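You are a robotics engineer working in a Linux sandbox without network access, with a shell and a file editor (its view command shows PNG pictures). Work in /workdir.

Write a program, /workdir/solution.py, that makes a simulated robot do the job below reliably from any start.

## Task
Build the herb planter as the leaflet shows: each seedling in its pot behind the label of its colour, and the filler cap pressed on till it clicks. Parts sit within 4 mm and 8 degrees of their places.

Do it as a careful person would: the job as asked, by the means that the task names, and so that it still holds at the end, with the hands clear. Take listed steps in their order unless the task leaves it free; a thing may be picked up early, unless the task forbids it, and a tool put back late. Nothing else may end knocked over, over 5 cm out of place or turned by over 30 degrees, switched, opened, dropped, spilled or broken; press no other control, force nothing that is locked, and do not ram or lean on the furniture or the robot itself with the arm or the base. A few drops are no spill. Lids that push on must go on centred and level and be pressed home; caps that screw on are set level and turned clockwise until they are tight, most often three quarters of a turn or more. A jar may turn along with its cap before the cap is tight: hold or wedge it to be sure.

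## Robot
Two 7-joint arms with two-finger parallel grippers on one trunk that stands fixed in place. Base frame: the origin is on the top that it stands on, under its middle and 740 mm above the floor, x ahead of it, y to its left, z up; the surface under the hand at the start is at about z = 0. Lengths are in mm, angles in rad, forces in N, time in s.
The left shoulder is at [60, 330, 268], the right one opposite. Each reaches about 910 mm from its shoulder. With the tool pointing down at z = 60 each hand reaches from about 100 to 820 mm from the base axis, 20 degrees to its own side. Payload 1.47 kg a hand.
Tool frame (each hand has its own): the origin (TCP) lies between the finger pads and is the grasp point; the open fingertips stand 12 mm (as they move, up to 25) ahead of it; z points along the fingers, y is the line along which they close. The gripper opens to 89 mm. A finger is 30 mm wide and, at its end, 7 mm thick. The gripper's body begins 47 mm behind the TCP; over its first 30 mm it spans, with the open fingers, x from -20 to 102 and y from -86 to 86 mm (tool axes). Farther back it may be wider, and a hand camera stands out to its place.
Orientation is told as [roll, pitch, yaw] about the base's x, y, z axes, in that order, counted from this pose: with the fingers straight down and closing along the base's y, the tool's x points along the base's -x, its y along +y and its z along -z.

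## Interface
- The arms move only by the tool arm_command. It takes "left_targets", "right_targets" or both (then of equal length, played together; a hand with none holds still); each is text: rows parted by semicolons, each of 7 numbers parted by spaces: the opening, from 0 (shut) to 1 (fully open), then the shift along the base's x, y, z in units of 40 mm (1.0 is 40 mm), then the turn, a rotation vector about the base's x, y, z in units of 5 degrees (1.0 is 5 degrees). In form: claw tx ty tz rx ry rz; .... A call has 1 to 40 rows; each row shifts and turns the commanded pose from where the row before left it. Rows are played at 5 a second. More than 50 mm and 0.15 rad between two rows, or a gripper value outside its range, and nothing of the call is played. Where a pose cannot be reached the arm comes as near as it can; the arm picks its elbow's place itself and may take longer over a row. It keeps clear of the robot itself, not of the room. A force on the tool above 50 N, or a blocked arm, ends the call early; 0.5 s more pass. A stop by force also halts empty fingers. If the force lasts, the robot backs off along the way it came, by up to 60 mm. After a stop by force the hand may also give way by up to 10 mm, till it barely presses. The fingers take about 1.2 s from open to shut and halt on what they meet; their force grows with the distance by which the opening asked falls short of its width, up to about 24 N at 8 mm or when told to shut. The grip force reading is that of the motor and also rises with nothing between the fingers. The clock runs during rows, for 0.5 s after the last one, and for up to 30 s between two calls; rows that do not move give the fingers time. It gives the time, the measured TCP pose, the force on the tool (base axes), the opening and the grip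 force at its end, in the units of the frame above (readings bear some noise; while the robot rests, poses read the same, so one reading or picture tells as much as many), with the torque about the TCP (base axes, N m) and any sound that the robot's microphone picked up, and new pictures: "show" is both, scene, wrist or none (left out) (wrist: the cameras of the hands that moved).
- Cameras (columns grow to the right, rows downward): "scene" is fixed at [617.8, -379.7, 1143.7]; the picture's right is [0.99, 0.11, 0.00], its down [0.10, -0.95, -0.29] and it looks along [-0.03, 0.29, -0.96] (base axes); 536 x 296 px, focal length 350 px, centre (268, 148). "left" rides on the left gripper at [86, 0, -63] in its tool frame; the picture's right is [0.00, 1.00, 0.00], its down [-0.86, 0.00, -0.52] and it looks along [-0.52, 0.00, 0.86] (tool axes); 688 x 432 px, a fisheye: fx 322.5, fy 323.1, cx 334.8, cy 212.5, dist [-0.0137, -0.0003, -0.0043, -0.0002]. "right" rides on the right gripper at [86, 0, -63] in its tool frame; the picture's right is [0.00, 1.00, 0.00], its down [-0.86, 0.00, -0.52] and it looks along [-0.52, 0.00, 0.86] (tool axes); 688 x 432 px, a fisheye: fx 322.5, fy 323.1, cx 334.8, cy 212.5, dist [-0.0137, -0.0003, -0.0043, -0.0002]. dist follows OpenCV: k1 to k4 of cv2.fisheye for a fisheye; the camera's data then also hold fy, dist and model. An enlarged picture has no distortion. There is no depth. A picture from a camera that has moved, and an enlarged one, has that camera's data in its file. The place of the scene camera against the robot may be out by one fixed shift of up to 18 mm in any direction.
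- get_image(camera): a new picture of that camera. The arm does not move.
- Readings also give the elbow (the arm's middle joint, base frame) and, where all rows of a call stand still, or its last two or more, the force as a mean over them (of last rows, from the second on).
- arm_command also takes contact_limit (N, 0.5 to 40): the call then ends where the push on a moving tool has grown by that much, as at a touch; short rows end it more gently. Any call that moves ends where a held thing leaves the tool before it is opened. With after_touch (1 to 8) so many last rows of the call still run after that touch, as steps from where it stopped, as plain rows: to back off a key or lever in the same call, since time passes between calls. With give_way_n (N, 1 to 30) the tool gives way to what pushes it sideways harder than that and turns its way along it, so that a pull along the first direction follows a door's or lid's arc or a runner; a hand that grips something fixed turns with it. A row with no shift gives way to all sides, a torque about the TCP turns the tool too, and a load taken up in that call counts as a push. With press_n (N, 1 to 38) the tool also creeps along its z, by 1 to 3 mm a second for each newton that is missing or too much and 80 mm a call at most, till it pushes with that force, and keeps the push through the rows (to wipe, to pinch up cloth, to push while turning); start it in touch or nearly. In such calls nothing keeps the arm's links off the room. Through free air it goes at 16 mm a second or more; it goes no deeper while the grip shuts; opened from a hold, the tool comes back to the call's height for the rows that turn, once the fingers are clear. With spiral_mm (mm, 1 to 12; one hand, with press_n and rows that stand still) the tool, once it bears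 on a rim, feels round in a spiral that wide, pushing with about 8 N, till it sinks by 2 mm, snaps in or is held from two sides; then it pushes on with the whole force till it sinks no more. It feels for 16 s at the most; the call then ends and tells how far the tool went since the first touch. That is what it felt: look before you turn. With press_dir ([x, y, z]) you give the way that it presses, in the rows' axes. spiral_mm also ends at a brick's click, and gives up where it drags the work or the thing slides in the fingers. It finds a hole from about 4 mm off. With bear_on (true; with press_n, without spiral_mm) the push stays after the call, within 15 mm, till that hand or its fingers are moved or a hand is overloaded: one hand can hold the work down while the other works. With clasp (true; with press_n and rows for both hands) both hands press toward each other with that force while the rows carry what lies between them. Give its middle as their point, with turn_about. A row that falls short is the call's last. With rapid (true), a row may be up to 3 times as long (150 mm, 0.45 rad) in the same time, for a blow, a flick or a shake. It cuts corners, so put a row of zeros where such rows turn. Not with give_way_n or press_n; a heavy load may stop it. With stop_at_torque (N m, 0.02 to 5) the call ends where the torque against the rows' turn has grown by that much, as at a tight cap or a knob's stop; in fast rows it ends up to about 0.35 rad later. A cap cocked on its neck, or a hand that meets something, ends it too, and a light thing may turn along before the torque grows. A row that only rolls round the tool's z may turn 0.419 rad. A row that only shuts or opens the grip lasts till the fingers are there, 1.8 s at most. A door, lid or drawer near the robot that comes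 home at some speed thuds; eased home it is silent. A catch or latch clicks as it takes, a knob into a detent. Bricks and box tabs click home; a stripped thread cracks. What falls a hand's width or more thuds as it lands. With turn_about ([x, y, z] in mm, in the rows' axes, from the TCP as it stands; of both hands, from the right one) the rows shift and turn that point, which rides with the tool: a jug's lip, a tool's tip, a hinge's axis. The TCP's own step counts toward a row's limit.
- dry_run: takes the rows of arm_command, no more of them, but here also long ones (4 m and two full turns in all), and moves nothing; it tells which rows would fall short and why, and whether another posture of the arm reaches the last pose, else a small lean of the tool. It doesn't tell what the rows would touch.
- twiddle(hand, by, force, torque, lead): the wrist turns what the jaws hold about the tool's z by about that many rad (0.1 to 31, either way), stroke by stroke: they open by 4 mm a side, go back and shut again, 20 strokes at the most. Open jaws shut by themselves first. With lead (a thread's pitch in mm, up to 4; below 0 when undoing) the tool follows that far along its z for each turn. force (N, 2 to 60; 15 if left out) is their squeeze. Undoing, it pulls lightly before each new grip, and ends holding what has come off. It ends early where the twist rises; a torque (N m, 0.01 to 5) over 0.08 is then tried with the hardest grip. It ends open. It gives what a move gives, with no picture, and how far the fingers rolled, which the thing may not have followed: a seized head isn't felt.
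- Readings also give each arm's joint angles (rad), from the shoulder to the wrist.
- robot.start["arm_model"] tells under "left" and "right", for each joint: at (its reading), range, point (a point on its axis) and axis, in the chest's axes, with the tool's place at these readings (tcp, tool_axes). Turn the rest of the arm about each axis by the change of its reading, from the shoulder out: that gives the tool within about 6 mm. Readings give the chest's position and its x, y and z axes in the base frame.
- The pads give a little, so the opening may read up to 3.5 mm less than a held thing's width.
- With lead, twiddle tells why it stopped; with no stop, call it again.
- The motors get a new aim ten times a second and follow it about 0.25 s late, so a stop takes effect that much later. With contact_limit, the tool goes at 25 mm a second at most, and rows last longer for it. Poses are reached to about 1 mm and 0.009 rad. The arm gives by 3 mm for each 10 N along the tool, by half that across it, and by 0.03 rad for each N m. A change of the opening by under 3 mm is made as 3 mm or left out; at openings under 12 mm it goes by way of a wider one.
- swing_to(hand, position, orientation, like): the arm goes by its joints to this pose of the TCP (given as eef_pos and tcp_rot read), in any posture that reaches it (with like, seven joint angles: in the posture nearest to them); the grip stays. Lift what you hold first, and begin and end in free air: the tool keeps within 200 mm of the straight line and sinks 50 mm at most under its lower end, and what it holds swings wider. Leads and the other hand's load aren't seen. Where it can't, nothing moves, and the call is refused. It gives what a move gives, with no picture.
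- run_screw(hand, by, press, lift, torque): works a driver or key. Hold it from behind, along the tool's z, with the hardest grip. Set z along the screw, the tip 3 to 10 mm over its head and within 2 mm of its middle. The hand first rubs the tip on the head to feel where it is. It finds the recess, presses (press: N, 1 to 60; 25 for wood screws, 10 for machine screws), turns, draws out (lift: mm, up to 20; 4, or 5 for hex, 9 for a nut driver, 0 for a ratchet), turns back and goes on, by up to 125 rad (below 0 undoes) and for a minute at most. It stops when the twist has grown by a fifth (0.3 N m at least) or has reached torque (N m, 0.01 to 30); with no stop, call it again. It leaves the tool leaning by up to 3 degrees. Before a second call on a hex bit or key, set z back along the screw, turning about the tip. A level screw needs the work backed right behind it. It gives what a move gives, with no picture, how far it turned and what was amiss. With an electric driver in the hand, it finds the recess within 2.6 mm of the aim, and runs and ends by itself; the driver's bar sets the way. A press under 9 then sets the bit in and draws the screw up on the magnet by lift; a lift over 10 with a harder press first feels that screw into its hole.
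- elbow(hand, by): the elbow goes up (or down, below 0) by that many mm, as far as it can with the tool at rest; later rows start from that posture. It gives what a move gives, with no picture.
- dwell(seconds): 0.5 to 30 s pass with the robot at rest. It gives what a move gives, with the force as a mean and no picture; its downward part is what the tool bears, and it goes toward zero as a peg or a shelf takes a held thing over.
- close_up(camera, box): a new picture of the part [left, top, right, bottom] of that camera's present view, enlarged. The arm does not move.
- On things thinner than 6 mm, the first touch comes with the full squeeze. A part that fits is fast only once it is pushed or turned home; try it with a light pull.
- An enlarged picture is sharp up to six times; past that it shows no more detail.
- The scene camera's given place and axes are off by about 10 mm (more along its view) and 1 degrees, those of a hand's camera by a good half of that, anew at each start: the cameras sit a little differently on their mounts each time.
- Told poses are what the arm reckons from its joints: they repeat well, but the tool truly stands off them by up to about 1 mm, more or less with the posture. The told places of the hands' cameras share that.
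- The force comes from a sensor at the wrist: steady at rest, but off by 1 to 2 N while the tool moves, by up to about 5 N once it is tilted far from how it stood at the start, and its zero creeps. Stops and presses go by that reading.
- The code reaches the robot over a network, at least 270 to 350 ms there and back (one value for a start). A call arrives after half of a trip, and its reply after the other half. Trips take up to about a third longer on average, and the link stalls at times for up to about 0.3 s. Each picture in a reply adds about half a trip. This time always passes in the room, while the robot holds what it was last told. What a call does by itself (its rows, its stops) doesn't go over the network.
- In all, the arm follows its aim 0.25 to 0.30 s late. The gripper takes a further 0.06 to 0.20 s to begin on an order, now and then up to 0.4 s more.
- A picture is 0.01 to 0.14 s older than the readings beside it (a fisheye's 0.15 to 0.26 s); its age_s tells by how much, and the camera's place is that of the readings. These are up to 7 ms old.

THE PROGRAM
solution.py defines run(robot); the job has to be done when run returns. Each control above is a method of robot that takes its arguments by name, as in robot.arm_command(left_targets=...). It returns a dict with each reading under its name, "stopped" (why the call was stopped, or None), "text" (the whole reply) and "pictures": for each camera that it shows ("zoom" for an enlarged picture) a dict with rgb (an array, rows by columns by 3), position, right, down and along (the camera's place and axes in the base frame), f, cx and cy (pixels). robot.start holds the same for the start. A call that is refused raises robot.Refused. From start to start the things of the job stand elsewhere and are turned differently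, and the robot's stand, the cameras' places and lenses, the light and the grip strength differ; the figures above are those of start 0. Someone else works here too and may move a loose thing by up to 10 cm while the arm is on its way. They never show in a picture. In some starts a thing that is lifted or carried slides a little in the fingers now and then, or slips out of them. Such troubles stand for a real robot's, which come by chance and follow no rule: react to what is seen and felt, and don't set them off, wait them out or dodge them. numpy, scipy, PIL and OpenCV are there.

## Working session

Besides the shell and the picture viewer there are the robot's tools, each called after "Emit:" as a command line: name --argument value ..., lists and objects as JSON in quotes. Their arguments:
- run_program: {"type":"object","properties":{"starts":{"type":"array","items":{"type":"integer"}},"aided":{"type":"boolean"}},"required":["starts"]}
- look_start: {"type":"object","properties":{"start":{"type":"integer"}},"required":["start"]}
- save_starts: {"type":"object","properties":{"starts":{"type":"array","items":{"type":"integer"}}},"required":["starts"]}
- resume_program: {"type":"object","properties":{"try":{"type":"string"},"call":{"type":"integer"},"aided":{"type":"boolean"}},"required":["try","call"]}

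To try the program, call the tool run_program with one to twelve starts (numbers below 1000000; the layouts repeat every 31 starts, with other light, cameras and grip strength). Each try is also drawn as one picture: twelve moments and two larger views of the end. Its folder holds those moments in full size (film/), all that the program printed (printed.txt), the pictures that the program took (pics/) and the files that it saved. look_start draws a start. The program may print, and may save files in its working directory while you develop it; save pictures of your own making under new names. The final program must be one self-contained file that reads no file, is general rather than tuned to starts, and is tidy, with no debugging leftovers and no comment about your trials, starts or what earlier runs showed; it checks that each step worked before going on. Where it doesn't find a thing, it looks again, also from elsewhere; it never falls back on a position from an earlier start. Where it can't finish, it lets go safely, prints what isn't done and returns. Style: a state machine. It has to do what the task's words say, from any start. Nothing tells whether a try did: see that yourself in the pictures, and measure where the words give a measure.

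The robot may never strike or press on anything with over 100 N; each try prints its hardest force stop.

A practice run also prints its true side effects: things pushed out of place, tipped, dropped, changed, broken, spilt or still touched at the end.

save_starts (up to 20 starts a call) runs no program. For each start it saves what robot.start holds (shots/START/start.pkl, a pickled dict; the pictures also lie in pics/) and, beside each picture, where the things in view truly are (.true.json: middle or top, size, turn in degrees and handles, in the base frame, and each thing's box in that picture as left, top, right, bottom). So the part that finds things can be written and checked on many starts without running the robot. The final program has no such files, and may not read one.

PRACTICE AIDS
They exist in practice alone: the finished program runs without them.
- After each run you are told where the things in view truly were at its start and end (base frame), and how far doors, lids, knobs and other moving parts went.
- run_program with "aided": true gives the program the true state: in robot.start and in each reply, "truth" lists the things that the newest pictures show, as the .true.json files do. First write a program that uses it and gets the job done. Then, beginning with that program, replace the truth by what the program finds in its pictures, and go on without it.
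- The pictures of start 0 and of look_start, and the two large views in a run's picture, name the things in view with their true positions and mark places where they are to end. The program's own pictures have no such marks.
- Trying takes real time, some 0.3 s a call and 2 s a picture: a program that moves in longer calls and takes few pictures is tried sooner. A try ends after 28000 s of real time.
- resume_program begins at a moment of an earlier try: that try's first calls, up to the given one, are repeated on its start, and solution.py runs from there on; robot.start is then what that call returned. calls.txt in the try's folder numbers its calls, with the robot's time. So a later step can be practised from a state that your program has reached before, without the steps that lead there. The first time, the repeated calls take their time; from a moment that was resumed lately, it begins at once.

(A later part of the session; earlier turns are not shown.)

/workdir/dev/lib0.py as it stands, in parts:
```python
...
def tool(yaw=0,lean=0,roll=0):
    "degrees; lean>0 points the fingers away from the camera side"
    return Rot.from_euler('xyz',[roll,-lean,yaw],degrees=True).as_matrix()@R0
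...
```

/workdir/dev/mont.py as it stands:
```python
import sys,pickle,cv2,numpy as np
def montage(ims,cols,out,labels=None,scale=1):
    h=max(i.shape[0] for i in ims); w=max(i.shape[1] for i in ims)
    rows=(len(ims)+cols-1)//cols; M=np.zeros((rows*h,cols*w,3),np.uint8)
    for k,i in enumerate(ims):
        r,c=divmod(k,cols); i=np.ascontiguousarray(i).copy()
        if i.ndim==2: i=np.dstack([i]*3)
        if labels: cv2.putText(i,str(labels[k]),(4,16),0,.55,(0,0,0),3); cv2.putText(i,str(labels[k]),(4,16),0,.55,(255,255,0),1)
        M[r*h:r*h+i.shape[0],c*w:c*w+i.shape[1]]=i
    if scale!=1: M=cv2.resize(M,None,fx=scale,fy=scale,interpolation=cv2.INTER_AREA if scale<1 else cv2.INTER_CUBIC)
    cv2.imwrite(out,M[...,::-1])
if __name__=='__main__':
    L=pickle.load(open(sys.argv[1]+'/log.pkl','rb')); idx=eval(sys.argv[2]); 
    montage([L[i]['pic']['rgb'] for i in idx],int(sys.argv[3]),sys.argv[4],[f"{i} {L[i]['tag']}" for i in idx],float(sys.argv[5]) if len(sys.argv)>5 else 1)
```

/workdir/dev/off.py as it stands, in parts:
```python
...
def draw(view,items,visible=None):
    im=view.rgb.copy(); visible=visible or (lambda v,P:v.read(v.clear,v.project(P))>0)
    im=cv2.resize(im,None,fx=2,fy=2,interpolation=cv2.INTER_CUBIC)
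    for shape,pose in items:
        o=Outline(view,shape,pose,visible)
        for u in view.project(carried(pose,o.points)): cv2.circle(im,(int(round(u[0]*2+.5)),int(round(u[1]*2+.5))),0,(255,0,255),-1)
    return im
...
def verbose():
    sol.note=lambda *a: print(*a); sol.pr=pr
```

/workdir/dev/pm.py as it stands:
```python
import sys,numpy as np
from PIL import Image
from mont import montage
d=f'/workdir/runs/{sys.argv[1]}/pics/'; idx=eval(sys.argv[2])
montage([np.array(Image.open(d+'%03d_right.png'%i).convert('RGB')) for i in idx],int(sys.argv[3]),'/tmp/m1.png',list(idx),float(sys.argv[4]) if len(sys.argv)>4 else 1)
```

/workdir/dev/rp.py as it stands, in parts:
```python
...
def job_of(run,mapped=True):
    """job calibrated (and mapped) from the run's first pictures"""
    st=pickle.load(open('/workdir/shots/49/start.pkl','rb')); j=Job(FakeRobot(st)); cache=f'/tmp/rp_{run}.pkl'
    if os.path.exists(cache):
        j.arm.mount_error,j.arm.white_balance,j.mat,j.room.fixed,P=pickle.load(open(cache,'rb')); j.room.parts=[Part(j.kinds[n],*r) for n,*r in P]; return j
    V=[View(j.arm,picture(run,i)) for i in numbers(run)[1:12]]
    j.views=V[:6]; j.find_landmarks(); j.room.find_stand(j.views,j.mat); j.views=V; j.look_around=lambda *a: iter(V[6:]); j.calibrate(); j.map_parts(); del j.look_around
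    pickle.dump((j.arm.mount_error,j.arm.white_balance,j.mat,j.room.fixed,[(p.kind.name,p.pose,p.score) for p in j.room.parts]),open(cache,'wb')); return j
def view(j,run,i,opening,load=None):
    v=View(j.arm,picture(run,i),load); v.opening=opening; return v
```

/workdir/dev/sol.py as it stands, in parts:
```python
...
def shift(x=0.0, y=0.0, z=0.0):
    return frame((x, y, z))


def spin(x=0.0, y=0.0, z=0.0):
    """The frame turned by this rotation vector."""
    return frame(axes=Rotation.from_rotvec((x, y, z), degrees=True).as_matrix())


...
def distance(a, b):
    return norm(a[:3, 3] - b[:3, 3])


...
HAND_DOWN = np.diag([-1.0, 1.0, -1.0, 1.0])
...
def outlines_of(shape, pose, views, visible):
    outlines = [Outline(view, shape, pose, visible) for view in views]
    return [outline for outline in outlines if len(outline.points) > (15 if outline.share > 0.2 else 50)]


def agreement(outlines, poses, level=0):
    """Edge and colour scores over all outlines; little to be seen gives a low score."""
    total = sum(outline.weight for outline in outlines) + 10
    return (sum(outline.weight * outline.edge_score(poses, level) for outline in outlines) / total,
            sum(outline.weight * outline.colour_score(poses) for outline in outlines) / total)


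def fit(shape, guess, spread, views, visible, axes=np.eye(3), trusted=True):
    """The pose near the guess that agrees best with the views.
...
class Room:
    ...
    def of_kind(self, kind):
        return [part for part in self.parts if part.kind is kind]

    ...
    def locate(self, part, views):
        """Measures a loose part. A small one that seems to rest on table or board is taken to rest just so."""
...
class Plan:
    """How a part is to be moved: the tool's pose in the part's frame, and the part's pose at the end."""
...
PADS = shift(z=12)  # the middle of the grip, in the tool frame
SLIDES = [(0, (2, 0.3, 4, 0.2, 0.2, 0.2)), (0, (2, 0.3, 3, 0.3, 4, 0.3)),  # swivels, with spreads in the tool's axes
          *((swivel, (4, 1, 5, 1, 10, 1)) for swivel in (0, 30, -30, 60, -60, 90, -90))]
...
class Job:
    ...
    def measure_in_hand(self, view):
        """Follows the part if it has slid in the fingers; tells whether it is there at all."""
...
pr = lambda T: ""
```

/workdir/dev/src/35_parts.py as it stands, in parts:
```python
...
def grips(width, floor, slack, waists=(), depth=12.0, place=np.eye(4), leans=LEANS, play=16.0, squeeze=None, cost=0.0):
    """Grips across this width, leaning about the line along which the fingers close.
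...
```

```bash
cd /workdir/dev; cat off.py; echo ------; cat rp.py; echo -----; cat held.py | head -60; echo ----; cat mkresume.py; echo ----; cat mkgraft.py; echo ---; cat harness.py
```

```text
from logs import *
import sol; from sol import *
import time
np.set_printoptions(suppress=True,precision=2,linewidth=170)
class FakeRobot:
    def __init__(s,st): s.start=st
def views_of(run,start):
    st,P=pics(run,start); arms={h:Arm(FakeRobot(st),h) for h in('left','right')}; V=[]
    for p in P:
        a=arms[p['cam']]; a.take_in(p['rd']); v=View(a,p['pic']); v.truth=p['truth']; V.append(v)
    return arms,V
def draw(view,items,visible=None):
    im=view.rgb.copy(); visible=visible or (lambda v,P:v.read(v.clear,v.project(P))>0)
    im=cv2.resize(im,None,fx=2,fy=2,interpolation=cv2.INTER_CUBIC)
    for shape,pose in items:
        o=Outline(view,shape,pose,visible)
        for u in view.project(carried(pose,o.points)): cv2.circle(im,(int(round(u[0]*2+.5)),int(round(u[1]*2+.5))),0,(255,0,255),-1)
    return im
def pr(T):
    return '(%.1f %.1f %.1f) r(%.1f %.1f %.1f)'%(*T[:3,3],*Rotation.from_matrix(T[:3,:3]).as_euler('xyz',degrees=True))
SETS=[(7,0),(7,14),(8,2),(8,5),(8,7),(8,8),(8,10),(8,16)]
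vis=lambda v,P:v.read(v.clear,v.project(P))>0
def fresh(v):
    for k in('clear','beyond_load','colours','edge_maps'): v.__dict__.pop(k,None)
def calibrated(run,start,D=[None],n=11):
    D[0]=D[0] or deck_shape()
    arms,V=views_of(run,start); C=V[:n]
    ms=[fit(D[0],shift(430,41,24),(6,6,6,1,1,2),[v],vis) for v in C]
    ok=[m.good and Outline(v,D[0],m.pose,vis).share>.5 for v,m in zip(C,ms)]
    C=[v for v,o in zip(C,ok) if o]
    m=calibrate(arms["right"],D[0],dict(zip(C,[m.pose for m,o in zip(ms,ok) if o])),vis)
    px=np.vstack([v.read(v.rgb,v.project(carried(m.pose,Outline(v,D[0],m.pose,vis).skin['white']))) for v in C]).astype(float)
    px=px[(px.max(1)<245)&(px.min(1)>150)]; w=np.median(px/px.mean(1,keepdims=True),0); arms['right'].white_balance=1/w
    for v in V: fresh(v)
    m.used=C
    return arms,V,m
def truths(V):
    T={}
    for v in V:
        for t in v.truth: T[(t['name'],tuple(t['centre']))]=t
    return list(T.values())
NAME={'basil seedling':'green seedling','perilla seedling':'purple seedling','marjoram seedling':'yellow seedling','basil label':'green label','perilla label':'purple label','marjoram label':'yellow label','pot':'pot','cloche':'cloche','gauge':'gauge','cap':'cap','trough':'trough','deck':'deck'}
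def kname(t):
    k=[v for k,v in NAME.items() if k in t['name']]; return k[0] if k else None
def err(part,T):
    c=[t for t in T if kname(t)==part.kind.name]
    if not c: return None,None
    t=min(c,key=lambda t:norm(part.middle-t['centre'])); return part.middle-t['centre'],t
import re,zlib
def traced(run,start):
    tr=open(f'/workdir/runs/{run:03d}_start{start}/trace.txt').read(); arms,V=views_of(run,start)
    m=re.search(r'calibrated.*mount \((\S+) (\S+) (\S+)\) r\((\S+) (\S+) (\S+)\) \[(.*?)\]',tr)
    if m:
        g=[float(x) for x in m.groups()[:6]]
        arms['right'].mount_error=frame(g[:3],Rotation.from_euler('xyz',g[3:],degrees=True).as_matrix()); arms['right'].white_balance=np.array([float(x) for x in m[7].split()])
    return arms,V
def snapshot(run,start,call):
    """job as it was at the last choose before that call, and all views"""
    S=pickle.load(open(f'/workdir/runs/{run:03d}_start{start}/snaps.pkl','rb')); d=pickle.loads(zlib.decompress(S[max(k for k in S if k<=call)]))
    j=Job(FakeRobot({**d['start'],**d['reading']}))
    parts = [Part(j.kinds[n], *rest) for n, *rest in d['parts']]; a, b = d['n']
    j.room.parts, j.room.lost, j.room.phantoms, j.room.fixed = parts[:a], parts[a:a + b], parts[a + b:], d['fixed']
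    for t, (i, t.tries, t.inspected, t.failed) in zip(j.steps, d['steps']): t.part = None if i is None else parts[i]
    j.mat, j.spots, j.clicked = d['mat'], d['spots'], d['clicked']
    j.arm.mount_error, j.arm.white_balance, j.arm.asked, j.arm.pose = d['mount'], d['wb'], d['asked'], d['pose']
    j.step=next((t for t in j.steps if t.part is None),None)
    st,P=pics(run,start); V=[]; keep=j.arm.reading
    for p in P:
        j.arm.take_in(p['rd']); v=View(j.arm,p['pic']); v.truth=p['truth']; V.append(v)
    j.arm.take_in(keep); j.arm.pose=d['pose']
    return j,V
def verbose():
    sol.note=lambda *a: print(*a); sol.pr=pr
------
"""offline replay helpers for final-build runs (pictures only)"""
from off import *
import json,glob,os
from PIL import Image
def picture(run,i):
    f='/workdir/runs/%s/pics/%03d_right.json'%(run,i); p=json.load(open(f)); p['rgb']=np.array(Image.open(f[:-4]+'png').convert('RGB')); return p
def numbers(run): return [int(os.path.basename(f)[:3]) for f in sorted(glob.glob(f'/workdir/runs/{run}/pics/*_right.json'))]
def job_of(run,mapped=True):
    """job calibrated (and mapped) from the run's first pictures"""
    st=pickle.load(open('/workdir/shots/49/start.pkl','rb')); j=Job(FakeRobot(st)); cache=f'/tmp/rp_{run}.pkl'
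    if os.path.exists(cache):
        j.arm.mount_error,j.arm.white_balance,j.mat,j.room.fixed,P=pickle.load(open(cache,'rb')); j.room.parts=[Part(j.kinds[n],*r) for n,*r in P]; return j
    V=[View(j.arm,picture(run,i)) for i in numbers(run)[1:12]]
    j.views=V[:6]; j.find_landmarks(); j.room.find_stand(j.views,j.mat); j.views=V; j.look_around=lambda *a: iter(V[6:]); j.calibrate(); j.map_parts(); del j.look_around
    pickle.dump((j.arm.mount_error,j.arm.white_balance,j.mat,j.room.fixed,[(p.kind.name,p.pose,p.score) for p in j.room.parts]),open(cache,'wb')); return j
def view(j,run,i,opening,load=None):
    v=View(j.arm,picture(run,i),load); v.opening=opening; return v
-----
from off import *
import re
run,start=int(sys.argv[1]),int(sys.argv[2])
st,P=pics(run,start)
tr=open(glob.glob(f'/workdir/runs/{run:03d}_start{start}/trace.txt')[0]).read().split('\n')
kind=None;ref=None;last=None
for l in tr:
    m=re.match(r'\[ *(\d+) +\d+s p(\d+)\] (.*)',l)
    if not m: continue
    p=int(m[2])-1; t=m[3]
    if t.startswith('plan ') or t.startswith('detour'):
        kind=re.match(r'(?:plan|detour \w+) ([a-z ]+?) (\[|cost)',t)[1]; ref=None; print(t[:60])
    if t.startswith('in hand'):
        q=P[p]; pic=q['pic']; ax=np.array([pic['right'],pic['down'],pic['along']]).T; tool=frame(pic['position'],ax)@inv(CAMERA_MOUNT)
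        T=[x for x in q['truth'] if kname(x)==kind]
        if not T: print('  p',p,'none',t); continue
        x=min(T,key=lambda x:norm(x['centre']-tool[:3,3])); c=carried(inv(tool),[x['centre']])[0]
        print('  p%d truth in tool %s tilt %s tooltilt %.1f | %s'%(p,c.round(1),x['tilt'],180-tilt_of(tool),t[8:]))
----
# mkresume.py RUN START CALL ["extra python"] : builds ../solution.py to resume at the last choose at or before CALL
from off import *
import base64,os
run,start,call=map(int,sys.argv[1:4]); S=pickle.load(open(f'/workdir/runs/{run:03d}_start{start}/snaps.pkl','rb'))
c=max(k for k in S if k<=call); d=pickle.loads(zlib.decompress(S[c]))
if d['fixed'].min()>=0:
    r=Room.__new__(Room); r.fixed=d['fixed']; r.find_board(traced(run,start)[1][:11],d['mat'],shift(430,41))
open('/tmp/x_res.py','w').write(f"\nSNAP = ({c}, {base64.b64encode(zlib.compress(pickle.dumps(d)))!r})\n{sys.argv[4] if len(sys.argv)>4 else ''}\n")
os.system('/workdir/dev/mk.sh dev /tmp/x_res.py'); print('try',f'{run:03d}_start{start}','call',c)
----
# mkgraft.py RUN START SNAPCALL CALL ["extra"] : resume another try of the same start with the map of this dev run
from off import *
import base64,os
run,start,call,at=map(int,sys.argv[1:5]); S=pickle.load(open(f'/workdir/runs/{run:03d}_start{start}/snaps.pkl','rb'))
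d=pickle.loads(zlib.decompress(S[call]))
extra='''
FIRST = 'resync'
def _resync(self):
    self.arm.take_in(self.robot.dwell(seconds=0.5)); self.arm.asked = FULL_OPENING
    self.plan = Plan(self.part.kind.grips[0], np.eye(4), np.eye(4), 0)
    self.rise(30)
    any(map(self.track_planter, self.look_around(self.planter().middle, 330)))
    any(map(self.track_planter, self.look_around(self.planter().middle, 260)))
    return self.choose
Job.resync = _resync
'''
open('/tmp/x_res.py','w').write(f"\nSNAP = ({at}, {base64.b64encode(zlib.compress(pickle.dumps(d)))!r})\n{extra}\n{sys.argv[5] if len(sys.argv)>5 else ''}\n")
os.system('/workdir/dev/mk.sh dev /tmp/x_res.py')
---


# ---- development harness (not part of the final program)
import pickle as _pickle, traceback as _tb, time as _time, zlib as _zlib, base64 as _b64
DROP = globals().get('DROP', 0.0); SNAP = globals().get('SNAP'); ONLY = globals().get('ONLY')
class _Proxy:
    def __init__(s, robot):
        s._r = robot; s.start = dict(robot.start); s.Refused = robot.Refused; s.log = []; s.truth = robot.start.get('truth'); s.clock = 0
        s.job = None; s.state = None; s.drop_in = None; s.base = 0
        s.rng = np.random.default_rng(int(abs(robot.start.get('right_eef_pos', [1])[0]) * 1000) + globals().get('SEED', 0))
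    def raw(s, name, **k):
        try: r = getattr(s._r, name)(**k)
        except s._r.Refused as e:
            s.log.append((name, k, {'refused': str(e)})); print('   refused', name, str(e)[:150]); raise
        q = dict(r)
        if q.get('pictures'):
            q['pictures'] = {c: dict(p, rgb=cv2.imencode('.png', p['rgb'])[1]) for c, p in q['pictures'].items()}
        if r.get('truth') is not None and r.get('pictures'): s.truth = r['truth']
        s.clock = r.get('clock', s.clock)
        s.log.append((name, k, q)); return r
    def arm_command(s, **k):
        if s.drop_in is not None and s.state == 'carry' and 'right_targets' in k and 'contact_limit' not in k:
            rows = k['right_targets'].split('; '); r = int(s.drop_in * max(1, len(rows) - 3)); s.drop_in = None
            shut = rows[0].split()[0]; wide = '%.4f' % min(1, (s.job.plan.grip.width + 25) / 89)
            rows = rows[:r] + [wide + ' ' + row.split(' ', 1)[1] for row in rows[r:r + 2]] + [wide + ' 0 0 0 0 0 0'] * 2
            a = s.raw('arm_command', right_targets='; '.join(rows))
            note('INJECTED drop', s.job.part.kind.name, a['right_eef_pos'])
            s.raw('arm_command', right_targets='; '.join([wide + ' 0 0 1 0 0 0'] * 2))
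            a = dict(s.raw('arm_command', right_targets='; '.join([shut + ' 0 0 0 0 0 0'] * 2)))
            a['stopped'] = 'the held thing left the tool'; return a
        return s.raw('arm_command', **k)
    def __getattr__(s, name):
        return lambda **k: s.raw(name, **k)
def _snap(j):
    parts = j.room.parts + j.room.lost + j.room.phantoms
    return _zlib.compress(_pickle.dumps(dict(start={k: v for k, v in PROXY.start.items() if k not in ('pictures', 'truth')}, parts=[(p.kind.name, p.pose, p.score, p.placed) for p in parts], n=(len(j.room.parts), len(j.room.lost)),
        steps=[(parts.index(t.part) if t.part in parts else None, t.tries, t.inspected, t.failed) for t in j.steps], fixed=j.room.fixed, mat=j.mat, spots=j.spots,
        mount=j.arm.mount_error, wb=j.arm.white_balance, asked=j.arm.asked, clicked=j.clicked, sounds=j.arm.sounds, pose=j.arm.pose, reading={k: v for k, v in j.arm.reading.items() if k not in ('pictures', 'truth')})))
def _restore(j, d):
    parts = [Part(j.kinds[n], *rest) for n, *rest in d['parts']]; a, b = d['n']
    j.room.parts, j.room.lost, j.room.phantoms, j.room.fixed = parts[:a], parts[a:a + b], parts[a + b:], d['fixed']
    for t, (i, t.tries, t.inspected, t.failed) in zip(j.steps, d['steps']): t.part = None if i is None else parts[i]
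    j.mat, j.spots, j.clicked = d['mat'], d['spots'], d['clicked']
    j.arm.mount_error, j.arm.white_balance, j.arm.asked, j.arm.sounds, j.arm.pose = d['mount'], d['wb'], d['asked'], d['sounds'], d['pose']
def run(robot):
    import builtins
    p = _Proxy(robot); globals()['PROXY'] = p; t0 = _time.process_time(); snaps = {}
    trace = open('trace.txt', 'w')
    def note(*a):
        if a[0] == '>':
            p.state = a[1]
            if a[1] == 'choose': snaps[p.base + len(p.log)] = _snap(p.job)
            if a[1] == 'lift':
                j = p.job; chance = DROP * (1 if j.step.tries == 1 else 0.25) * (0.3 if j.step in j.steps[:2] else 1)
                if globals().get('SWIVEL') and j.step.tries == 1 and j.steps.index(j.step) in SWIVEL:
                    arm, g, how = j.arm, j.plan.grip, SWIVEL[j.steps.index(j.step)]
                    if how == 'blind':
                        m = j.measure_in_hand
                        def blind(v):
                            r = m(v); j.seen = False; j.measure_in_hand = m; return r
                        j.measure_in_hand = blind
                    else:
                        to = [arm.pose @ PADS @ spin(y=s * how) @ inv(PADS) for s in (1, -1)]
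                        to = min(to, key=lambda t: j.planner().rise(t, hand_points(g.width, g.wide)) + tilt_of(t @ HAND_DOWN) / 20 + min(arm.strain(t), 99))
                        to = shift(z=j.planner().rise(to, hand_points(g.width, g.wide))) @ to
                        builtins.print('INJECTED swivel', j.part.kind.name, pr(inv(arm.pose) @ to), file=trace)
                        arm.set_opening(g.wide); arm.follow([to, to]); arm.set_opening(g.shut); arm.slipped = False
                p.drop_in = p.rng.random() ** 0.7 if p.rng.random() < chance else None
        builtins.print('[%3d %4.0fs p%d]' % (p.base + len(p.log), p.clock, sum(1 for l in p.log if l[2].get('pictures'))), *a, file=trace, flush=True)
    def both(*a):
        note(*a); builtins.print(*a)
    globals()['note'] = note; globals()['print'] = both
    np.set_printoptions(suppress=True, precision=2, linewidth=160)
    try:
        if SNAP:
            d = _pickle.loads(_zlib.decompress(_b64.b64decode(SNAP[1]))); p.base = SNAP[0]
            p.start = {**d['start'], **d['reading'], **{k: v for k, v in p.start.items() if v is not None and k != 'arm_model'}}
        p.job = Job(p)
        if SNAP:
            j = p.job; _restore(j, d); j.prepare = j.choose; j.step = next((t for t in j.steps if t.part is None), None)
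            if j.step: j.step.tries = 0
            if globals().get('FIRST'): j.part = j.room.loose(j.step.kind)[0]; j.prepare = getattr(j, FIRST)
            if globals().get('MORE'):
                last = j.steps[j.steps.index(j.step) + MORE - 1]; ch = j.choose
                def choose(): return j.leave if last.part else ch()
                j.choose = choose
        p.job.run()
    except Exception: both(_tb.format_exc())
    finally:
        both('calls', len(p.log), 'clock', p.clock, 'cpu', round(_time.process_time() - t0), 'MB', __import__('resource').getrusage(0).ru_maxrss // 1024, 'limits', [__import__('resource').getrlimit(i) for i in (0, 2, 9)])
        _pickle.dump((dict(p.start), p.log), open('log.pkl', 'wb')); _pickle.dump(snaps, open('snaps.pkl', 'wb'))
def pr(T):
    return '(%.1f %.1f %.1f) r(%.1f %.1f %.1f)' % (*T[:3, 3], *Rotation.from_matrix(T[:3, :3]).as_euler('xyz', degrees=True))
_NAME = {'basil seedling':'green seedling','perilla seedling':'purple seedling','marjoram seedling':'yellow seedling','basil label':'green label','perilla label':'purple label','marjoram label':'yellow label','pot':'pot','cloche':'cloche','gauge':'gauge','cap':'cap','trough':'trough','deck':'deck'}
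def truth_of(part):
    T = [t for t in (PROXY.truth or []) if any(k in t['name'] and v == part.kind.name for k, v in _NAME.items())]
    if not T: return ''
    t = min(T, key=lambda t: norm(part.middle - t['centre'])); return 'truth %s yaw %s tilt %s' % (t['centre'], t['yaw'], t['tilt'])
def truth_in_hand(job, view):
    T = [t for t in (PROXY.truth or []) if any(k in t['name'] and v == job.part.kind.name for k, v in _NAME.items())]
    if not T: return ''
    P = view.tool @ job.in_hand; mid = carried(P, [job.part.kind.shape.size * (0, 0, 0.5)])[0]
    t = min(T, key=lambda t: norm(mid - t['centre'])); return 'TRUE-est %s tilt %s/%.0f' % (((t['centre'] - mid) @ view.tool[:3, :3]).round(1), t['tilt'], tilt_of(P))
Arm.force = property(lambda s: np.array(s.reading[s.side + '_contact_force']))
```

```bash
cd /workdir/dev; cat src/60_plan.py
```

```text
# ---------------------------------------------------------------------------------------------------- planning

CLEARANCE = 14.0        # between what moves and what it passes
FREE_LEVEL = 105.0      # an empty hand crosses the table above all loose parts
CARRY_LEVEL = 36.0      # a load passes above the board and its holders
SAFE_LEVEL = 230.0
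LOOK_HEIGHT = 85.0
MOST_LEAN = 62.0
BERTHS = {(0, 0, -130): 165, (86, 0, -63): 120}  # how far these points of the hand keep from the idle arm's column


@dataclass
class Plan:
    """How a part is to be moved: the tool's pose in the part's frame, and the part's pose at the end."""
    grip: Grip
    hold: np.ndarray
    goal: np.ndarray
    cost: float


class Planner:
    """Chooses grips and ways among all things but the part that is handled."""

    def __init__(self, arm, room, part=None):
        self.arm, self.part, self.idle_arm = arm, part, room.idle_arm
        self.heights = room.heights(without=part)
        self.tight, self.loose = self.heights.grown(2), self.heights.grown(8)
        low = Heights(np.where(self.heights.grid < TALL, self.heights.grid, 0)).grown(int(CLEARANCE))
        self.wide = Heights(np.maximum(low.grid, self.tight.grid))

    def rise(self, tool, hand):
        """How far the hand must be raised from this pose to stand clear."""
        return max(0.0, 1 - self.tight.gaps(carried(tool, hand)).min())

    def stance(self, tool, hand, allowance=0):
        """What speaks against this pose of the hand; infinite where it can't be taken."""
        lean = tilt_of(tool @ HAND_DOWN)
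        cost = self.arm.strain(tool) + lean / 40 + max(0, lean - 47) / 4 if lean < MOST_LEAN else np.inf
        rise = self.rise(tool, hand) if cost < np.inf else np.inf
        if rise > allowance:
            return np.inf
        crowding = (self.loose.gaps(carried(tool, hand)) + rise < 0).sum()
        sight = np.linspace(carried(tool, [(12, 0, 45)])[0], (tool @ CAMERA_MOUNT)[:3, 3], 30)[8:] + (0, 0, 20)
        blind = self.heights.gaps(sight).min() < 0
        nearness = max(0, *list(BERTHS.values()) - norm(carried(tool, list(BERTHS))[:, :2] - self.idle_arm, axis=1))
        return cost + rise / 5 + min(crowding / 30, 2) + 2 * blind + nearness / 4 + 12 * abs(tool[2, 1])

    def plans(self, goals, drop):
        """All ways to bring the part to one of these poses, the best first; it may be let go that far above it."""
        part, found = self.part, []
        turns = [spin(z=turn) for turn in part.kind.turns]
        for grip in part.kind.grips:
            hand = hand_points(grip.width, grip.wide)
            ends = [(self.stance(goal @ turn @ grip.pose, hand, drop), goal @ turn) for goal in goals for turn in turns]
            ends = [(cost, end) for cost, end in ends if cost < np.inf]
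            for turn in turns if ends else ():
                take = part.pose @ turn @ grip.pose
                cost = grip.cost + self.stance(take, hand, grip.slack)
                if cost < np.inf:
                    cost, end = min(((cost + more + norm(turn_between(take, end @ grip.pose)) / 200, end)
                                     for more, end in ends), key=lambda option: option[0])
                    found.append(Plan(grip, turn @ grip.pose, end @ inv(turn), cost))
        return sorted(found, key=lambda plan: plan.cost)

    def free(self, spots):
        crowded = self.heights.grown(30)
        return [spot for spot in spots if crowded.gaps(carried(spot, self.part.kind.shape.bulk(300))).min() > -3]

    def detour(self, spots, seat, failed):
        """A plan to stand the part up on one of the spots, else to lay it down where it can be taken better."""
        kind, free = self.part.kind, self.free(spots)
        upright = free if kind.stands else []
        lying = [spot @ pose for spot in free[:2] + free[2:][-1:] for pose in kind.lying]
        plan = self.first_feasible(self.plans(upright, 2), failed)
        plan = plan or self.first_feasible(self.plans(self.handiest(lying, [seat] + upright[:1]), 2), failed)
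        if plan is None and tilt_of(self.part.pose) > 150:
            plan = self.first_feasible(self.plans(lying, 6), failed)
        return plan

    def parking(self, spots, hold, plan):
        """The hand's pose that sets the part down as it is held: upright or lying on a spot, else where it was."""
        kind, free, hand = self.part.kind, self.free(spots), hand_points(plan.grip.width, plan.grip.wide)
        for poses, drop in (([np.eye(4)] * kind.stands, 3), (kind.lying, 12)):
            tools = [spot @ pose @ spin(z=turn) @ hold for spot, pose, turn in product(free, poses, kind.turns)]
            costs = [self.stance(tool, hand, drop) + norm(turn_between(self.arm.pose, tool)) / 200 for tool in tools]
            if min(costs, default=np.inf) < 8:
                return tools[np.argmin(costs)]
        return self.part.pose @ plan.hold

    def handiest(self, poses, goals):
        """Of these poses of the part, the few from which it can best be brought to one of the goals."""
        part, costs = self.part, []
        for pose in poses:
            self.part = Part(part.kind, pose)
            costs.append(min([plan.cost for plan in self.plans(goals, 2)], default=np.inf))
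        self.part = part
        return [poses[i] for i in np.argsort(costs)[:8] if costs[i] < np.inf]

    def first_feasible(self, plans, failed):
        """The first of these plans that the arm finds within its reach; the likes of failed grips are skipped."""
        refused = list(failed)
        for plan in plans:
            take, leave = self.part.pose @ plan.hold, plan.goal @ plan.hold
            unlike = [norm(turn_between(take, other)) + distance(take, other) > 25 for other in refused]
            if len(refused) < 30 and all(unlike):
                load = carried(inv(plan.hold), self.part.kind.shape.bulk(1500))
                way = self.route(self.arm.pose, shift(z=LOOK_HEIGHT) @ take, plan.grip.wide) + [take]
                if self.arm.can_follow(way + self.route(take, leave, plan.grip.width, load)):
                    return plan
                note('refused', 'cost %.1f' % plan.cost, pr(take @ HAND_DOWN), pr(leave @ HAND_DOWN))
                refused.append(take)
        return None

    def shove(self, wall, length):
        """Two poses of the shut hand, between which it pushes the trough that far by this wall; or None."""
        hand, options, outward = hand_points(0), [], wall[:3, 0]
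        for along, lean, yaw in product(range(-100, 101, 20), (0, 20, 40), range(0, 360, 90)):
            touch = wall @ shift(16, along, 36) @ spin(y=lean) @ tool_pose((0, 0, fingertip(0)), yaw)
            start, end = shift(*8 * outward) @ touch, shift(*-length * outward) @ touch
            if abs(carried(inv(self.part.pose), touch[:3, 3])[0, :2] / self.part.kind.shape.size[:2]).min() < 0.42:
                options.append((self.stance(start, hand) + self.stance(touch, hand) + abs(along) / 15, (start, end)))
        return self.first_stroke(options)

    def nudge(self, length):
        """Two poses of the shut hand, between which its fingertips push the part into the open; or None."""
        points, hand, options = carried(self.part.pose, self.part.kind.shape.bulk(1500)), hand_points(0), []
        low, high = max(points[:, 2].min(), 0), points[:, 2].max()
        level = (self.heights.grid >= 0) & (self.heights.grid < low + 4)
        space = distance_transform_edt(level) - distance_transform_edt(~level)
        for bearing, height in product(range(0, 360, 15), (low + 1.5, low + BOARD_TOP + 1.5)):
            way, reached = spin(z=bearing)[:3, 0], points[points[:, 2] > height + 1]
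            gain = np.mean([space[Heights.cells(points + share * length * way)].min() for share in (0.25, 0.5, 1, 1)])
            if gain <= 0 or len(reached) <= 50:
                continue
            for yaw, lean in product(range(0, 360, 30), (0, 25, -25, 45, -45)):
                tool = tool_pose((*reached.mean(axis=0)[:2], height), yaw, lean)
                tool = tool @ shift(-16 * np.sign(lean), 0, -fingertip(0))
                fingers = carried(tool, hand)
                back = (fingers[fingers[:, 2] < high + 5] @ way).max() - (reached @ way).min() + 5
                poses = [shift(*way * (ahead - back)) @ tool for ahead in np.linspace(0, length + 5, 3)]
                cost = sum(self.stance(pose, hand, 1) for pose in poses) + back / 5 - 0.6 * gain
                options.append((cost + 4 * (1 - len(reached) / len(points)), poses[::2]))
        return self.first_stroke(options)

    def first_stroke(self, options):
        """Of these costs and strokes of the shut hand, the cheapest stroke that the arm can make; or None."""
        for cost, (start, end) in sorted(options, key=lambda option: option[0])[:12]:
            if cost < np.inf and self.arm.can_follow(self.route(self.arm.pose, start, 0) + [end]):
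                return start, end
        return None

    def route(self, start, goal, opening, load=None):
        """Poses from start to goal: straight up, across as low as is safe, and straight down."""
        track = self.arm.track(start, goal)
        moving = hand_points(opening) if load is None else np.vstack([hand_points(opening), load])
        level = FREE_LEVEL if load is None else CARRY_LEVEL
        needed = []
        for pose in track:
            points = carried(pose, moving)
            needed.append(pose[2, 3] + max(0, CLEARANCE - self.wide.gaps(points).min(), level - points[:, 2].min()))
        apart = abs(np.subtract.outer(*[np.arange(len(track))] * 2))
        levels = (np.array(needed) - 18 * np.maximum(apart - 1, 0)).max(axis=1)
        way = [shift(z=z - pose[2, 3]) @ pose for z, pose in zip(levels, track)]
        return [way[0], *way, way[-1], goal]
```

```bash
cd /workdir/dev; cat > t70.py <<'EOF'
from rp import *
run='052_start96'
j=job_of(run); verbose()
print('mount',pr(j.arm.mount_error))
k=j.kinds['purple label']; part=j.room.of_kind(k)[0]; print('mapped',pr(part.pose))
j.room.parts=[p for p in j.room.parts if p.kind.name in('purple label','yellow label','gauge','cap')]
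views=[]
for i in (369,371):
    views.append(view(j,run,i,54)); m=j.room.locate(part,views[-1:]); print(i,'tool',pr(views[-1].tool@HAND_DOWN),'->',pr(m.pose),m.edges,m.colours); part.pose=m.pose
part.pose=j.room.locate(part,views).pose; print('both',pr(part.pose))
v=view(j,run,376,37)
j.part=part; j.step=j.steps[12]; j.plan=Plan(k.grips[0],None,None,0)
j.in_hand=inv(v.tool)@part.pose
m=fit(k.shape,part.pose,(0.6,0.5,0.5,0.4,0.4,0.4),[v],beside_fingers,v.tool[:3,:3]); j.shown=inv(v.tool)@m.pose
print('held',pr(m.pose),m.edges,'tool',pr(v.tool@HAND_DOWN))
j.arm.reading=dict(j.arm.reading,right_gripper_width=37,right_grip_force=24)
ims=[draw(v,[(k.shape,m.pose)])[470:670,510:830]]
for i in (378,381,383):
    v=view(j,run,i,37); j.measure_in_hand(v); print(i,'tool',pr(v.tool@HAND_DOWN),'part',pr(v.tool@j.in_hand))
    ims.append(draw(v,[(k.shape,v.tool@j.shown)])[470:670,510:830])
from mont import montage
montage(ims,2,'/tmp/m1.png',[376,378,381,383],2)
EOF
time python3 t70.py
```

```text
mount (-0.8 3.1 5.5) r(-0.4 0.3 0.2)
mapped (691.6 71.5 9.6) r(0.1 -0.0 179.3)
free (691.2 68.0 10.3) r(4.0 -0.3 179.6) 0.71 flat [(9, np.float64(0.61))]
369 tool (691.2 65.0 149.8) r(-0.1 29.9 -90.8) -> (691.5 70.8 9.3) r(-0.0 0.0 179.7) 0.6257090698797423 0.5731470939131147
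free (691.9 65.3 7.4) r(6.4 -0.3 179.8) 0.57 flat [(9, np.float64(0.55))]
371 tool (690.6 63.2 92.7) r(-0.1 29.8 -90.3) -> (691.6 70.5 9.3) r(0.0 0.0 180.0) 0.5838424125105159 0.45814352360900545
free (690.1 69.3 9.5) r(2.0 -2.1 179.6) 0.59 flat [(9, np.float64(0.57))]
both (691.6 70.7 9.4) r(0.0 -0.0 -179.8)
held (691.6 72.0 9.3) r(-0.4 -0.0 -179.8) 0.5433875968453382 tool (691.9 64.1 64.3) r(0.2 30.2 -89.4)
feel 37 24 
still E0.47 C0.37
in hand best E0.47 C0.37 (-0.0 0.0 -0.0) r(0.0 0.0 0.0)  
378 tool (692.5 64.0 94.7) r(0.2 30.2 -89.4) part (692.2 70.6 39.8) r(0.0 0.0 -179.8)
feel 37 24 
still E0.29 C0.79
in hand best E0.68 C0.87 (-0.2 0.8 -0.2) r(0.1 0.0 0.0)  SLID
381 tool (412.0 -322.9 131.8) r(0.0 43.1 -89.1) part (411.6 -304.9 79.4) r(-12.8 -0.2 -179.3)
feel 37 24 
still E0.68 C0.88
in hand best E0.68 C0.88 (0.0 -0.0 0.0) r(0.0 0.0 0.0)  
383 tool (413.2 -324.1 124.5) r(0.0 43.1 -89.1) part (412.8 -306.1 72.1) r(-12.8 -0.2 -179.3)
real	0m30.214s
user	0m32.401s
sys	0m0.446s
```

```bash
cd /workdir/dev; cat > t71.py <<'EOF'
from rp import *
run='052_start96'
j=job_of(run); sol.pr=pr
k=j.kinds['purple label']; part=j.room.of_kind(k)[0]
j.part=part; j.step=j.steps[12]; j.plan=Plan(k.grips[0],None,None,0)
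j.arm.reading=dict(j.arm.reading,right_gripper_width=37,right_grip_force=24)
V={i:view(j,run,i,37) for i in(376,378,381,383)}
rng=np.random.default_rng(1)
for n in range(14):
    pose=shift(*rng.normal(0,(0.3,0.5,0.5)))@shift(691.6,70.7,9.4)@spin(z=-179.8+rng.normal(0,.4))
    v=V[376]; j.in_hand=inv(v.tool)@pose
    m=fit(k.shape,pose,(0.6,0.5,0.5,0.4,0.4,0.4),[v],beside_fingers,v.tool[:3,:3]); j.shown=inv(v.tool)@m.pose
    out=['held E%.2f d%s'%(m.edges,(m.pose-pose)[:3,3].round(1))]; h0=j.in_hand
    for i in (378,381,383):
        L=[]; sol.note=lambda *a:L.append(a)
        j.measure_in_hand(V[i]); d=inv(h0)@j.in_hand
        out.append('%s>%s %s'%(L[1][1][:5],L[2][1][5:10],pr(d) if L[2][-1] else ''))
    print(' | '.join(out))
EOF
time python3 t71.py
```

```text
held E0.53 d[-0.   0.9 -0. ] | E0.47>E0.47  | E0.31>E0.68 (-0.1 0.8 -0.4) r(0.1 -0.0 0.1) | E0.69>E0.69 
held E0.54 d[ 0.1  1.  -0. ] | E0.45>E0.45  | E0.30>E0.69 (0.0 0.7 -0.0) r(0.1 -0.0 -0.0) | E0.69>E0.69 
held E0.54 d[ 0.   1.1 -0.1] | E0.46>E0.46  | E0.30>E0.69 (-0.1 0.8 -0.2) r(0.1 0.0 -0.0) | E0.69>E0.69 
held E0.53 d[ 0.   1.3 -0. ] | E0.45>E0.45  | E0.26>E0.68 (-0.4 0.7 -0.1) r(0.1 0.0 -0.0) | E0.69>E0.69 
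held E0.53 d[-0.   1.3 -0. ] | E0.48>E0.48  | E0.31>E0.67 (-0.2 0.7 0.0) r(0.1 -0.0 0.1) | E0.68>E0.68 
held E0.53 d[ 0.1  1.5 -0.1] | E0.45>E0.45  | E0.29>E0.70 (-0.2 0.9 -0.5) r(0.1 0.0 -0.0) | E0.70>E0.70 
held E0.39 d[-0.3  0.1 -0.5] | E0.48>E0.48  | E0.36>E0.66 (-0.9 -1.1 1.8) r(-0.1 0.1 0.1) | E0.64>E0.64 
held E0.53 d[ 0.1  1.4 -0.1] | E0.46>E0.46  | E0.31>E0.69 (-0.1 0.9 -0.8) r(0.1 -0.0 0.1) | E0.70>E0.70 
held E0.53 d[ 0.   0.4 -0. ] | E0.45>E0.45  | E0.28>E0.68 (-0.3 0.9 -0.5) r(0.1 0.0 -0.0) | E0.68>E0.68 
held E0.40 d[-0.1  0.  -0.5] | E0.54>E0.54  | E0.43>E0.70 (-0.4 -1.1 1.8) r(-0.1 0.0 0.0) | E0.69>E0.69 
held E0.53 d[-0.2  1.6 -0.1] | E0.44>E0.44  | E0.24>E0.68 (-0.6 0.8 -0.2) r(0.1 0.0 0.1) | E0.69>E0.69 
held E0.54 d[-0.1  1.2 -0. ] | E0.47>E0.47  | E0.29>E0.67 (-0.3 0.8 -0.2) r(0.1 -0.0 0.1) | E0.68>E0.68 
held E0.53 d[ 0.   0.9 -0. ] | E0.46>E0.46  | E0.31>E0.68 (-0.0 0.8 -0.3) r(0.1 -0.0 0.1) | E0.69>E0.69 
held E0.54 d[ 0.1  1.6 -0.1] | E0.45>E0.45  | E0.31>E0.68 (-0.0 0.8 -0.4) r(0.1 -0.0 0.1) | E0.69>E0.69 
real	0m2.474s
user	0m2.536s
sys	0m0.103s
```

```bash
cd /workdir/dev; cat > t72.py <<'EOF'
from rp import *
run='052_start96'
j=job_of(run); sol.pr=pr
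k=j.kinds['purple label']; shape=k.shape
rng=np.random.default_rng(1); ims=[]
for n,op in enumerate((37,37,36,38,37.5,36.5)):
    V={i:view(j,run,i,op) for i in(376,378,381,383)}
    pose=shift(*rng.normal(0,(0.3,0.5,0.5)))@shift(691.6,70.7,9.4)@spin(z=-179.8+rng.normal(0,.4))
    v=V[376]
    m=fit(shape,pose,(0.6,0.5,0.5,0.4,0.4,0.4),[v],beside_fingers,v.tool[:3,:3]); shown=inv(v.tool)@m.pose
    v=V[378]; e=v.tool@shown
    print('still',np.round(agreement(outlines_of(shape,e,[v],beside_fingers),e),2))
    for swivel,spread in SLIDES[:5]:
        guess=v.tool@PADS@spin(y=swivel)@inv(PADS)@shown
        q=fit(shape,guess,spread,[v],beside_fingers,v.tool[:3,:3])
        w=V[381]; e2=w.tool@inv(v.tool)@q.pose
        print('  ',swivel,'E%.2f C%.2f len %.0f'%(q.edges,q.colours,q.length),pr(inv(e)@q.pose),'near %.1f'%distance(q.pose@inv(shown)@PADS,v.tool@PADS),'in 381',np.round(agreement(outlines_of(shape,e2,[w],beside_fingers),e2),2))
EOF
time python3 t72.py
```

```text
still [0.47 0.38]
   0 E0.56 C0.44 len 357 (-0.1 2.3 -4.1) r(0.2 -0.0 0.1) near 4.6 in 381 [0.54 0.83]
   0 E0.60 C0.43 len 356 (0.1 0.4 -2.2) r(-1.6 -0.1 0.1) near 2.8 in 381 [0.55 0.85]
   0 E0.76 C0.83 len 265 (-0.1 14.1 -1.1) r(17.3 0.2 -0.4) near 2.7 in 381 [0.74 0.78]
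   30 E0.36 C0.46 len 415 (-1.4 -9.7 7.2) r(-19.4 0.5 0.5) near 6.5 in 381 [0.27 0.65]
   -30 E0.76 C0.96 len 263 (-0.2 15.4 -5.1) r(18.4 -0.0 0.5) near 6.9 in 381 [0.23 0.96]
still [0.45 0.38]
   0 E0.59 C0.47 len 353 (0.1 2.4 -4.2) r(0.2 -0.0 0.0) near 4.8 in 381 [0.52 0.82]
   0 E0.60 C0.39 len 336 (0.1 2.0 -1.5) r(2.1 -0.0 -0.0) near 1.5 in 381 [0.4  0.87]
   0 E0.70 C0.68 len 172 (-0.0 0.8 -4.9) r(-2.0 -0.0 -0.7) near 5.5 in 381 [0.6  0.88]
   30 E0.43 C0.45 len 385 (-0.9 -8.5 13.6) r(-13.0 0.6 0.1) near 12.2 in 381 [0.28 0.67]
   -30 E0.75 C0.96 len 267 (-0.0 15.3 -4.8) r(18.4 -0.1 0.1) near 6.7 in 381 [0.22 0.96]
still [0.46 0.37]
   0 E0.59 C0.46 len 342 (-0.0 2.4 -4.3) r(0.2 -0.0 0.0) near 4.9 in 381 [0.52 0.82]
   0 E0.60 C0.39 len 320 (-0.0 2.0 -1.6) r(2.2 -0.0 -0.0) near 1.6 in 381 [0.39 0.87]
   0 E0.87 C0.82 len 262 (-0.0 15.3 -5.8) r(16.6 0.0 -0.1) near 7.6 in 381 [0.67 0.79]
   30 E0.42 C0.46 len 377 (-1.1 -8.4 13.4) r(-13.0 0.6 0.1) near 12.0 in 381 [0.27 0.68]
   -30 E0.76 C0.96 len 255 (-0.0 15.3 -4.8) r(18.4 -0.0 0.1) near 6.7 in 381 [0.22 0.96]
still [0.44 0.36]
   0 E0.58 C0.47 len 364 (-0.1 2.3 -4.0) r(0.2 0.0 0.0) near 4.6 in 381 [0.52 0.82]
   0 E0.59 C0.43 len 368 (-0.1 0.3 -1.9) r(-1.6 -0.0 -0.0) near 2.5 in 381 [0.53 0.85]
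   0 E0.69 C0.90 len 276 (0.0 14.2 -3.2) r(16.8 0.6 -2.1) near 4.8 in 381 [0.62 0.87]
   30 E0.37 C0.48 len 423 (-1.7 -9.8 7.5) r(-19.4 0.7 0.1) near 6.8 in 381 [0.27 0.66]
   -30 E0.76 C0.96 len 270 (-0.0 15.3 -4.8) r(18.4 -0.1 0.1) near 6.7 in 381 [0.23 0.96]
still [0.47 0.38]
   0 E0.57 C0.46 len 360 (-0.1 2.2 -3.6) r(0.1 -0.0 0.0) near 4.1 in 381 [0.54 0.82]
   0 E0.72 C0.83 len 299 (-0.1 11.2 -2.0) r(12.8 0.1 0.0) near 3.1 in 381 [0.49 0.83]
   0 E0.86 C0.48 len 270 (-0.1 16.6 -4.9) r(18.7 0.0 0.1) near 7.2 in 381 [0.71 0.42]
   30 E0.41 C0.50 len 410 (0.3 -6.8 2.8) r(-15.8 -0.6 0.0) near 5.4 in 381 [0.34 0.71]
   -30 E0.75 C0.96 len 270 (-0.1 15.3 -4.7) r(18.4 -0.0 0.3) near 6.6 in 381 [0.23 0.96]
still [0.45 0.37]
   0 E0.57 C0.46 len 353 (-0.1 2.5 -4.5) r(0.2 -0.0 0.0) near 5.0 in 381 [0.51 0.81]
   0 E0.59 C0.45 len 357 (0.2 -1.1 -2.7) r(-3.9 -0.1 -0.0) near 3.5 in 381 [0.44 0.8 ]
   0 E0.86 C0.47 len 266 (-0.0 16.7 -5.6) r(18.6 0.0 -0.1) near 7.8 in 381 [0.71 0.42]
   30 E0.42 C0.45 len 376 (-1.3 -8.3 12.9) r(-13.1 0.6 0.1) near 11.5 in 381 [0.28 0.67]
   -30 E0.71 C0.85 len 262 (-0.0 15.9 -5.4) r(18.2 0.7 -2.2) near 7.3 in 381 [0.62 0.79]
real	0m4.722s
user	0m4.835s
sys	0m0.104s
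```

```bash
cd /workdir/dev; python3 pm.py 052_start96 "[399,401,405,407,410,412,418,421,424,428,430,435,437,440,444,447,450,455,457,461,463,466,469,473]" 4 0.55
```

```text
(no output)
```

View /tmp/m1.png

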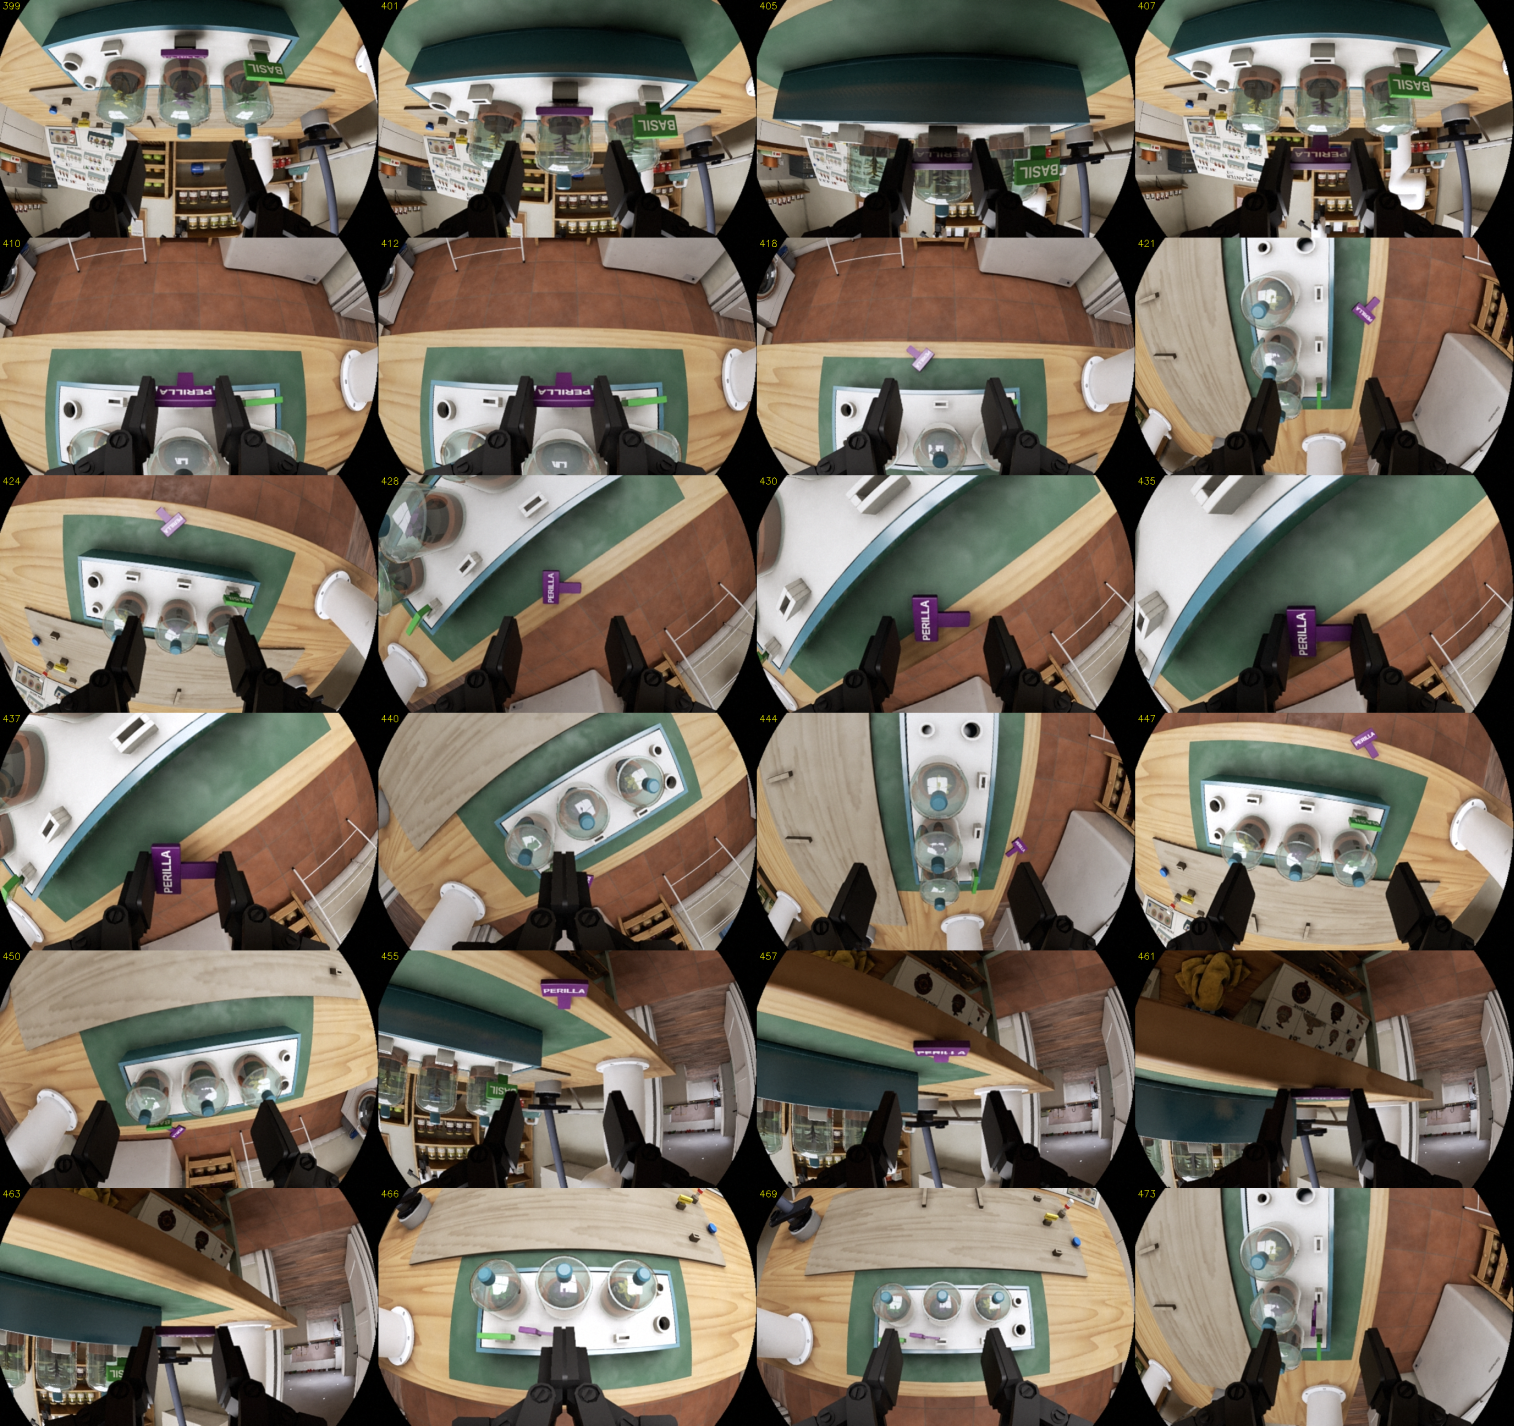

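```bash
cd /workdir/dev; ls ../runs/052_start94/pics | grep 'right.png' | tr '\n' ' ' | sed 's/_right.png//g'; echo; python3 - <<'EOF'
import os,subprocess
n=sorted(int(f[:3]) if f[3]=='_' else int(f[:4]) for f in os.listdir('/workdir/runs/052_start94/pics') if f.endswith('right.png'))
subprocess.run(['python3','pm.py','052_start94',str(n[12:42]),'5','0.44'])
EOF
```

```text
000 010 014 019 022 028 031 037 041 045 049 053 057 060 065 067 072 074 080 084 086 091 093 097 099 1022 1025 1027 1031 1033 1036 1038 1068 1070 1087 1096 1099 1101 1105 134 136 171 173 206 208 246 249 251 255 257 261 263 295 297 329 331 363 365 401 404 406 411 413 416 418 449 451 483 485 516 518 523 526 528 533 535 538 541 544 546 551 554 556 561 563 566 569 572 574 579 582 584 589 591 594 596 601 605 608 612 614 619 621 623 625 630 633 635 639 641 643 645 651 658 660 664 666 669 672 675 677 682 687 690 694 696 700 702 704 706 711 715 718 722 724 727 729 734 738 740 744 746 749 751 757 761 763 767 769 772 774 779 788 790 799 802 806 808 812 814 817 819 824 832 835 839 841 844 846 851 854 856 860 862 864 866 871 875 878 882 884 887 889 919 922 952 954 985 987 
```

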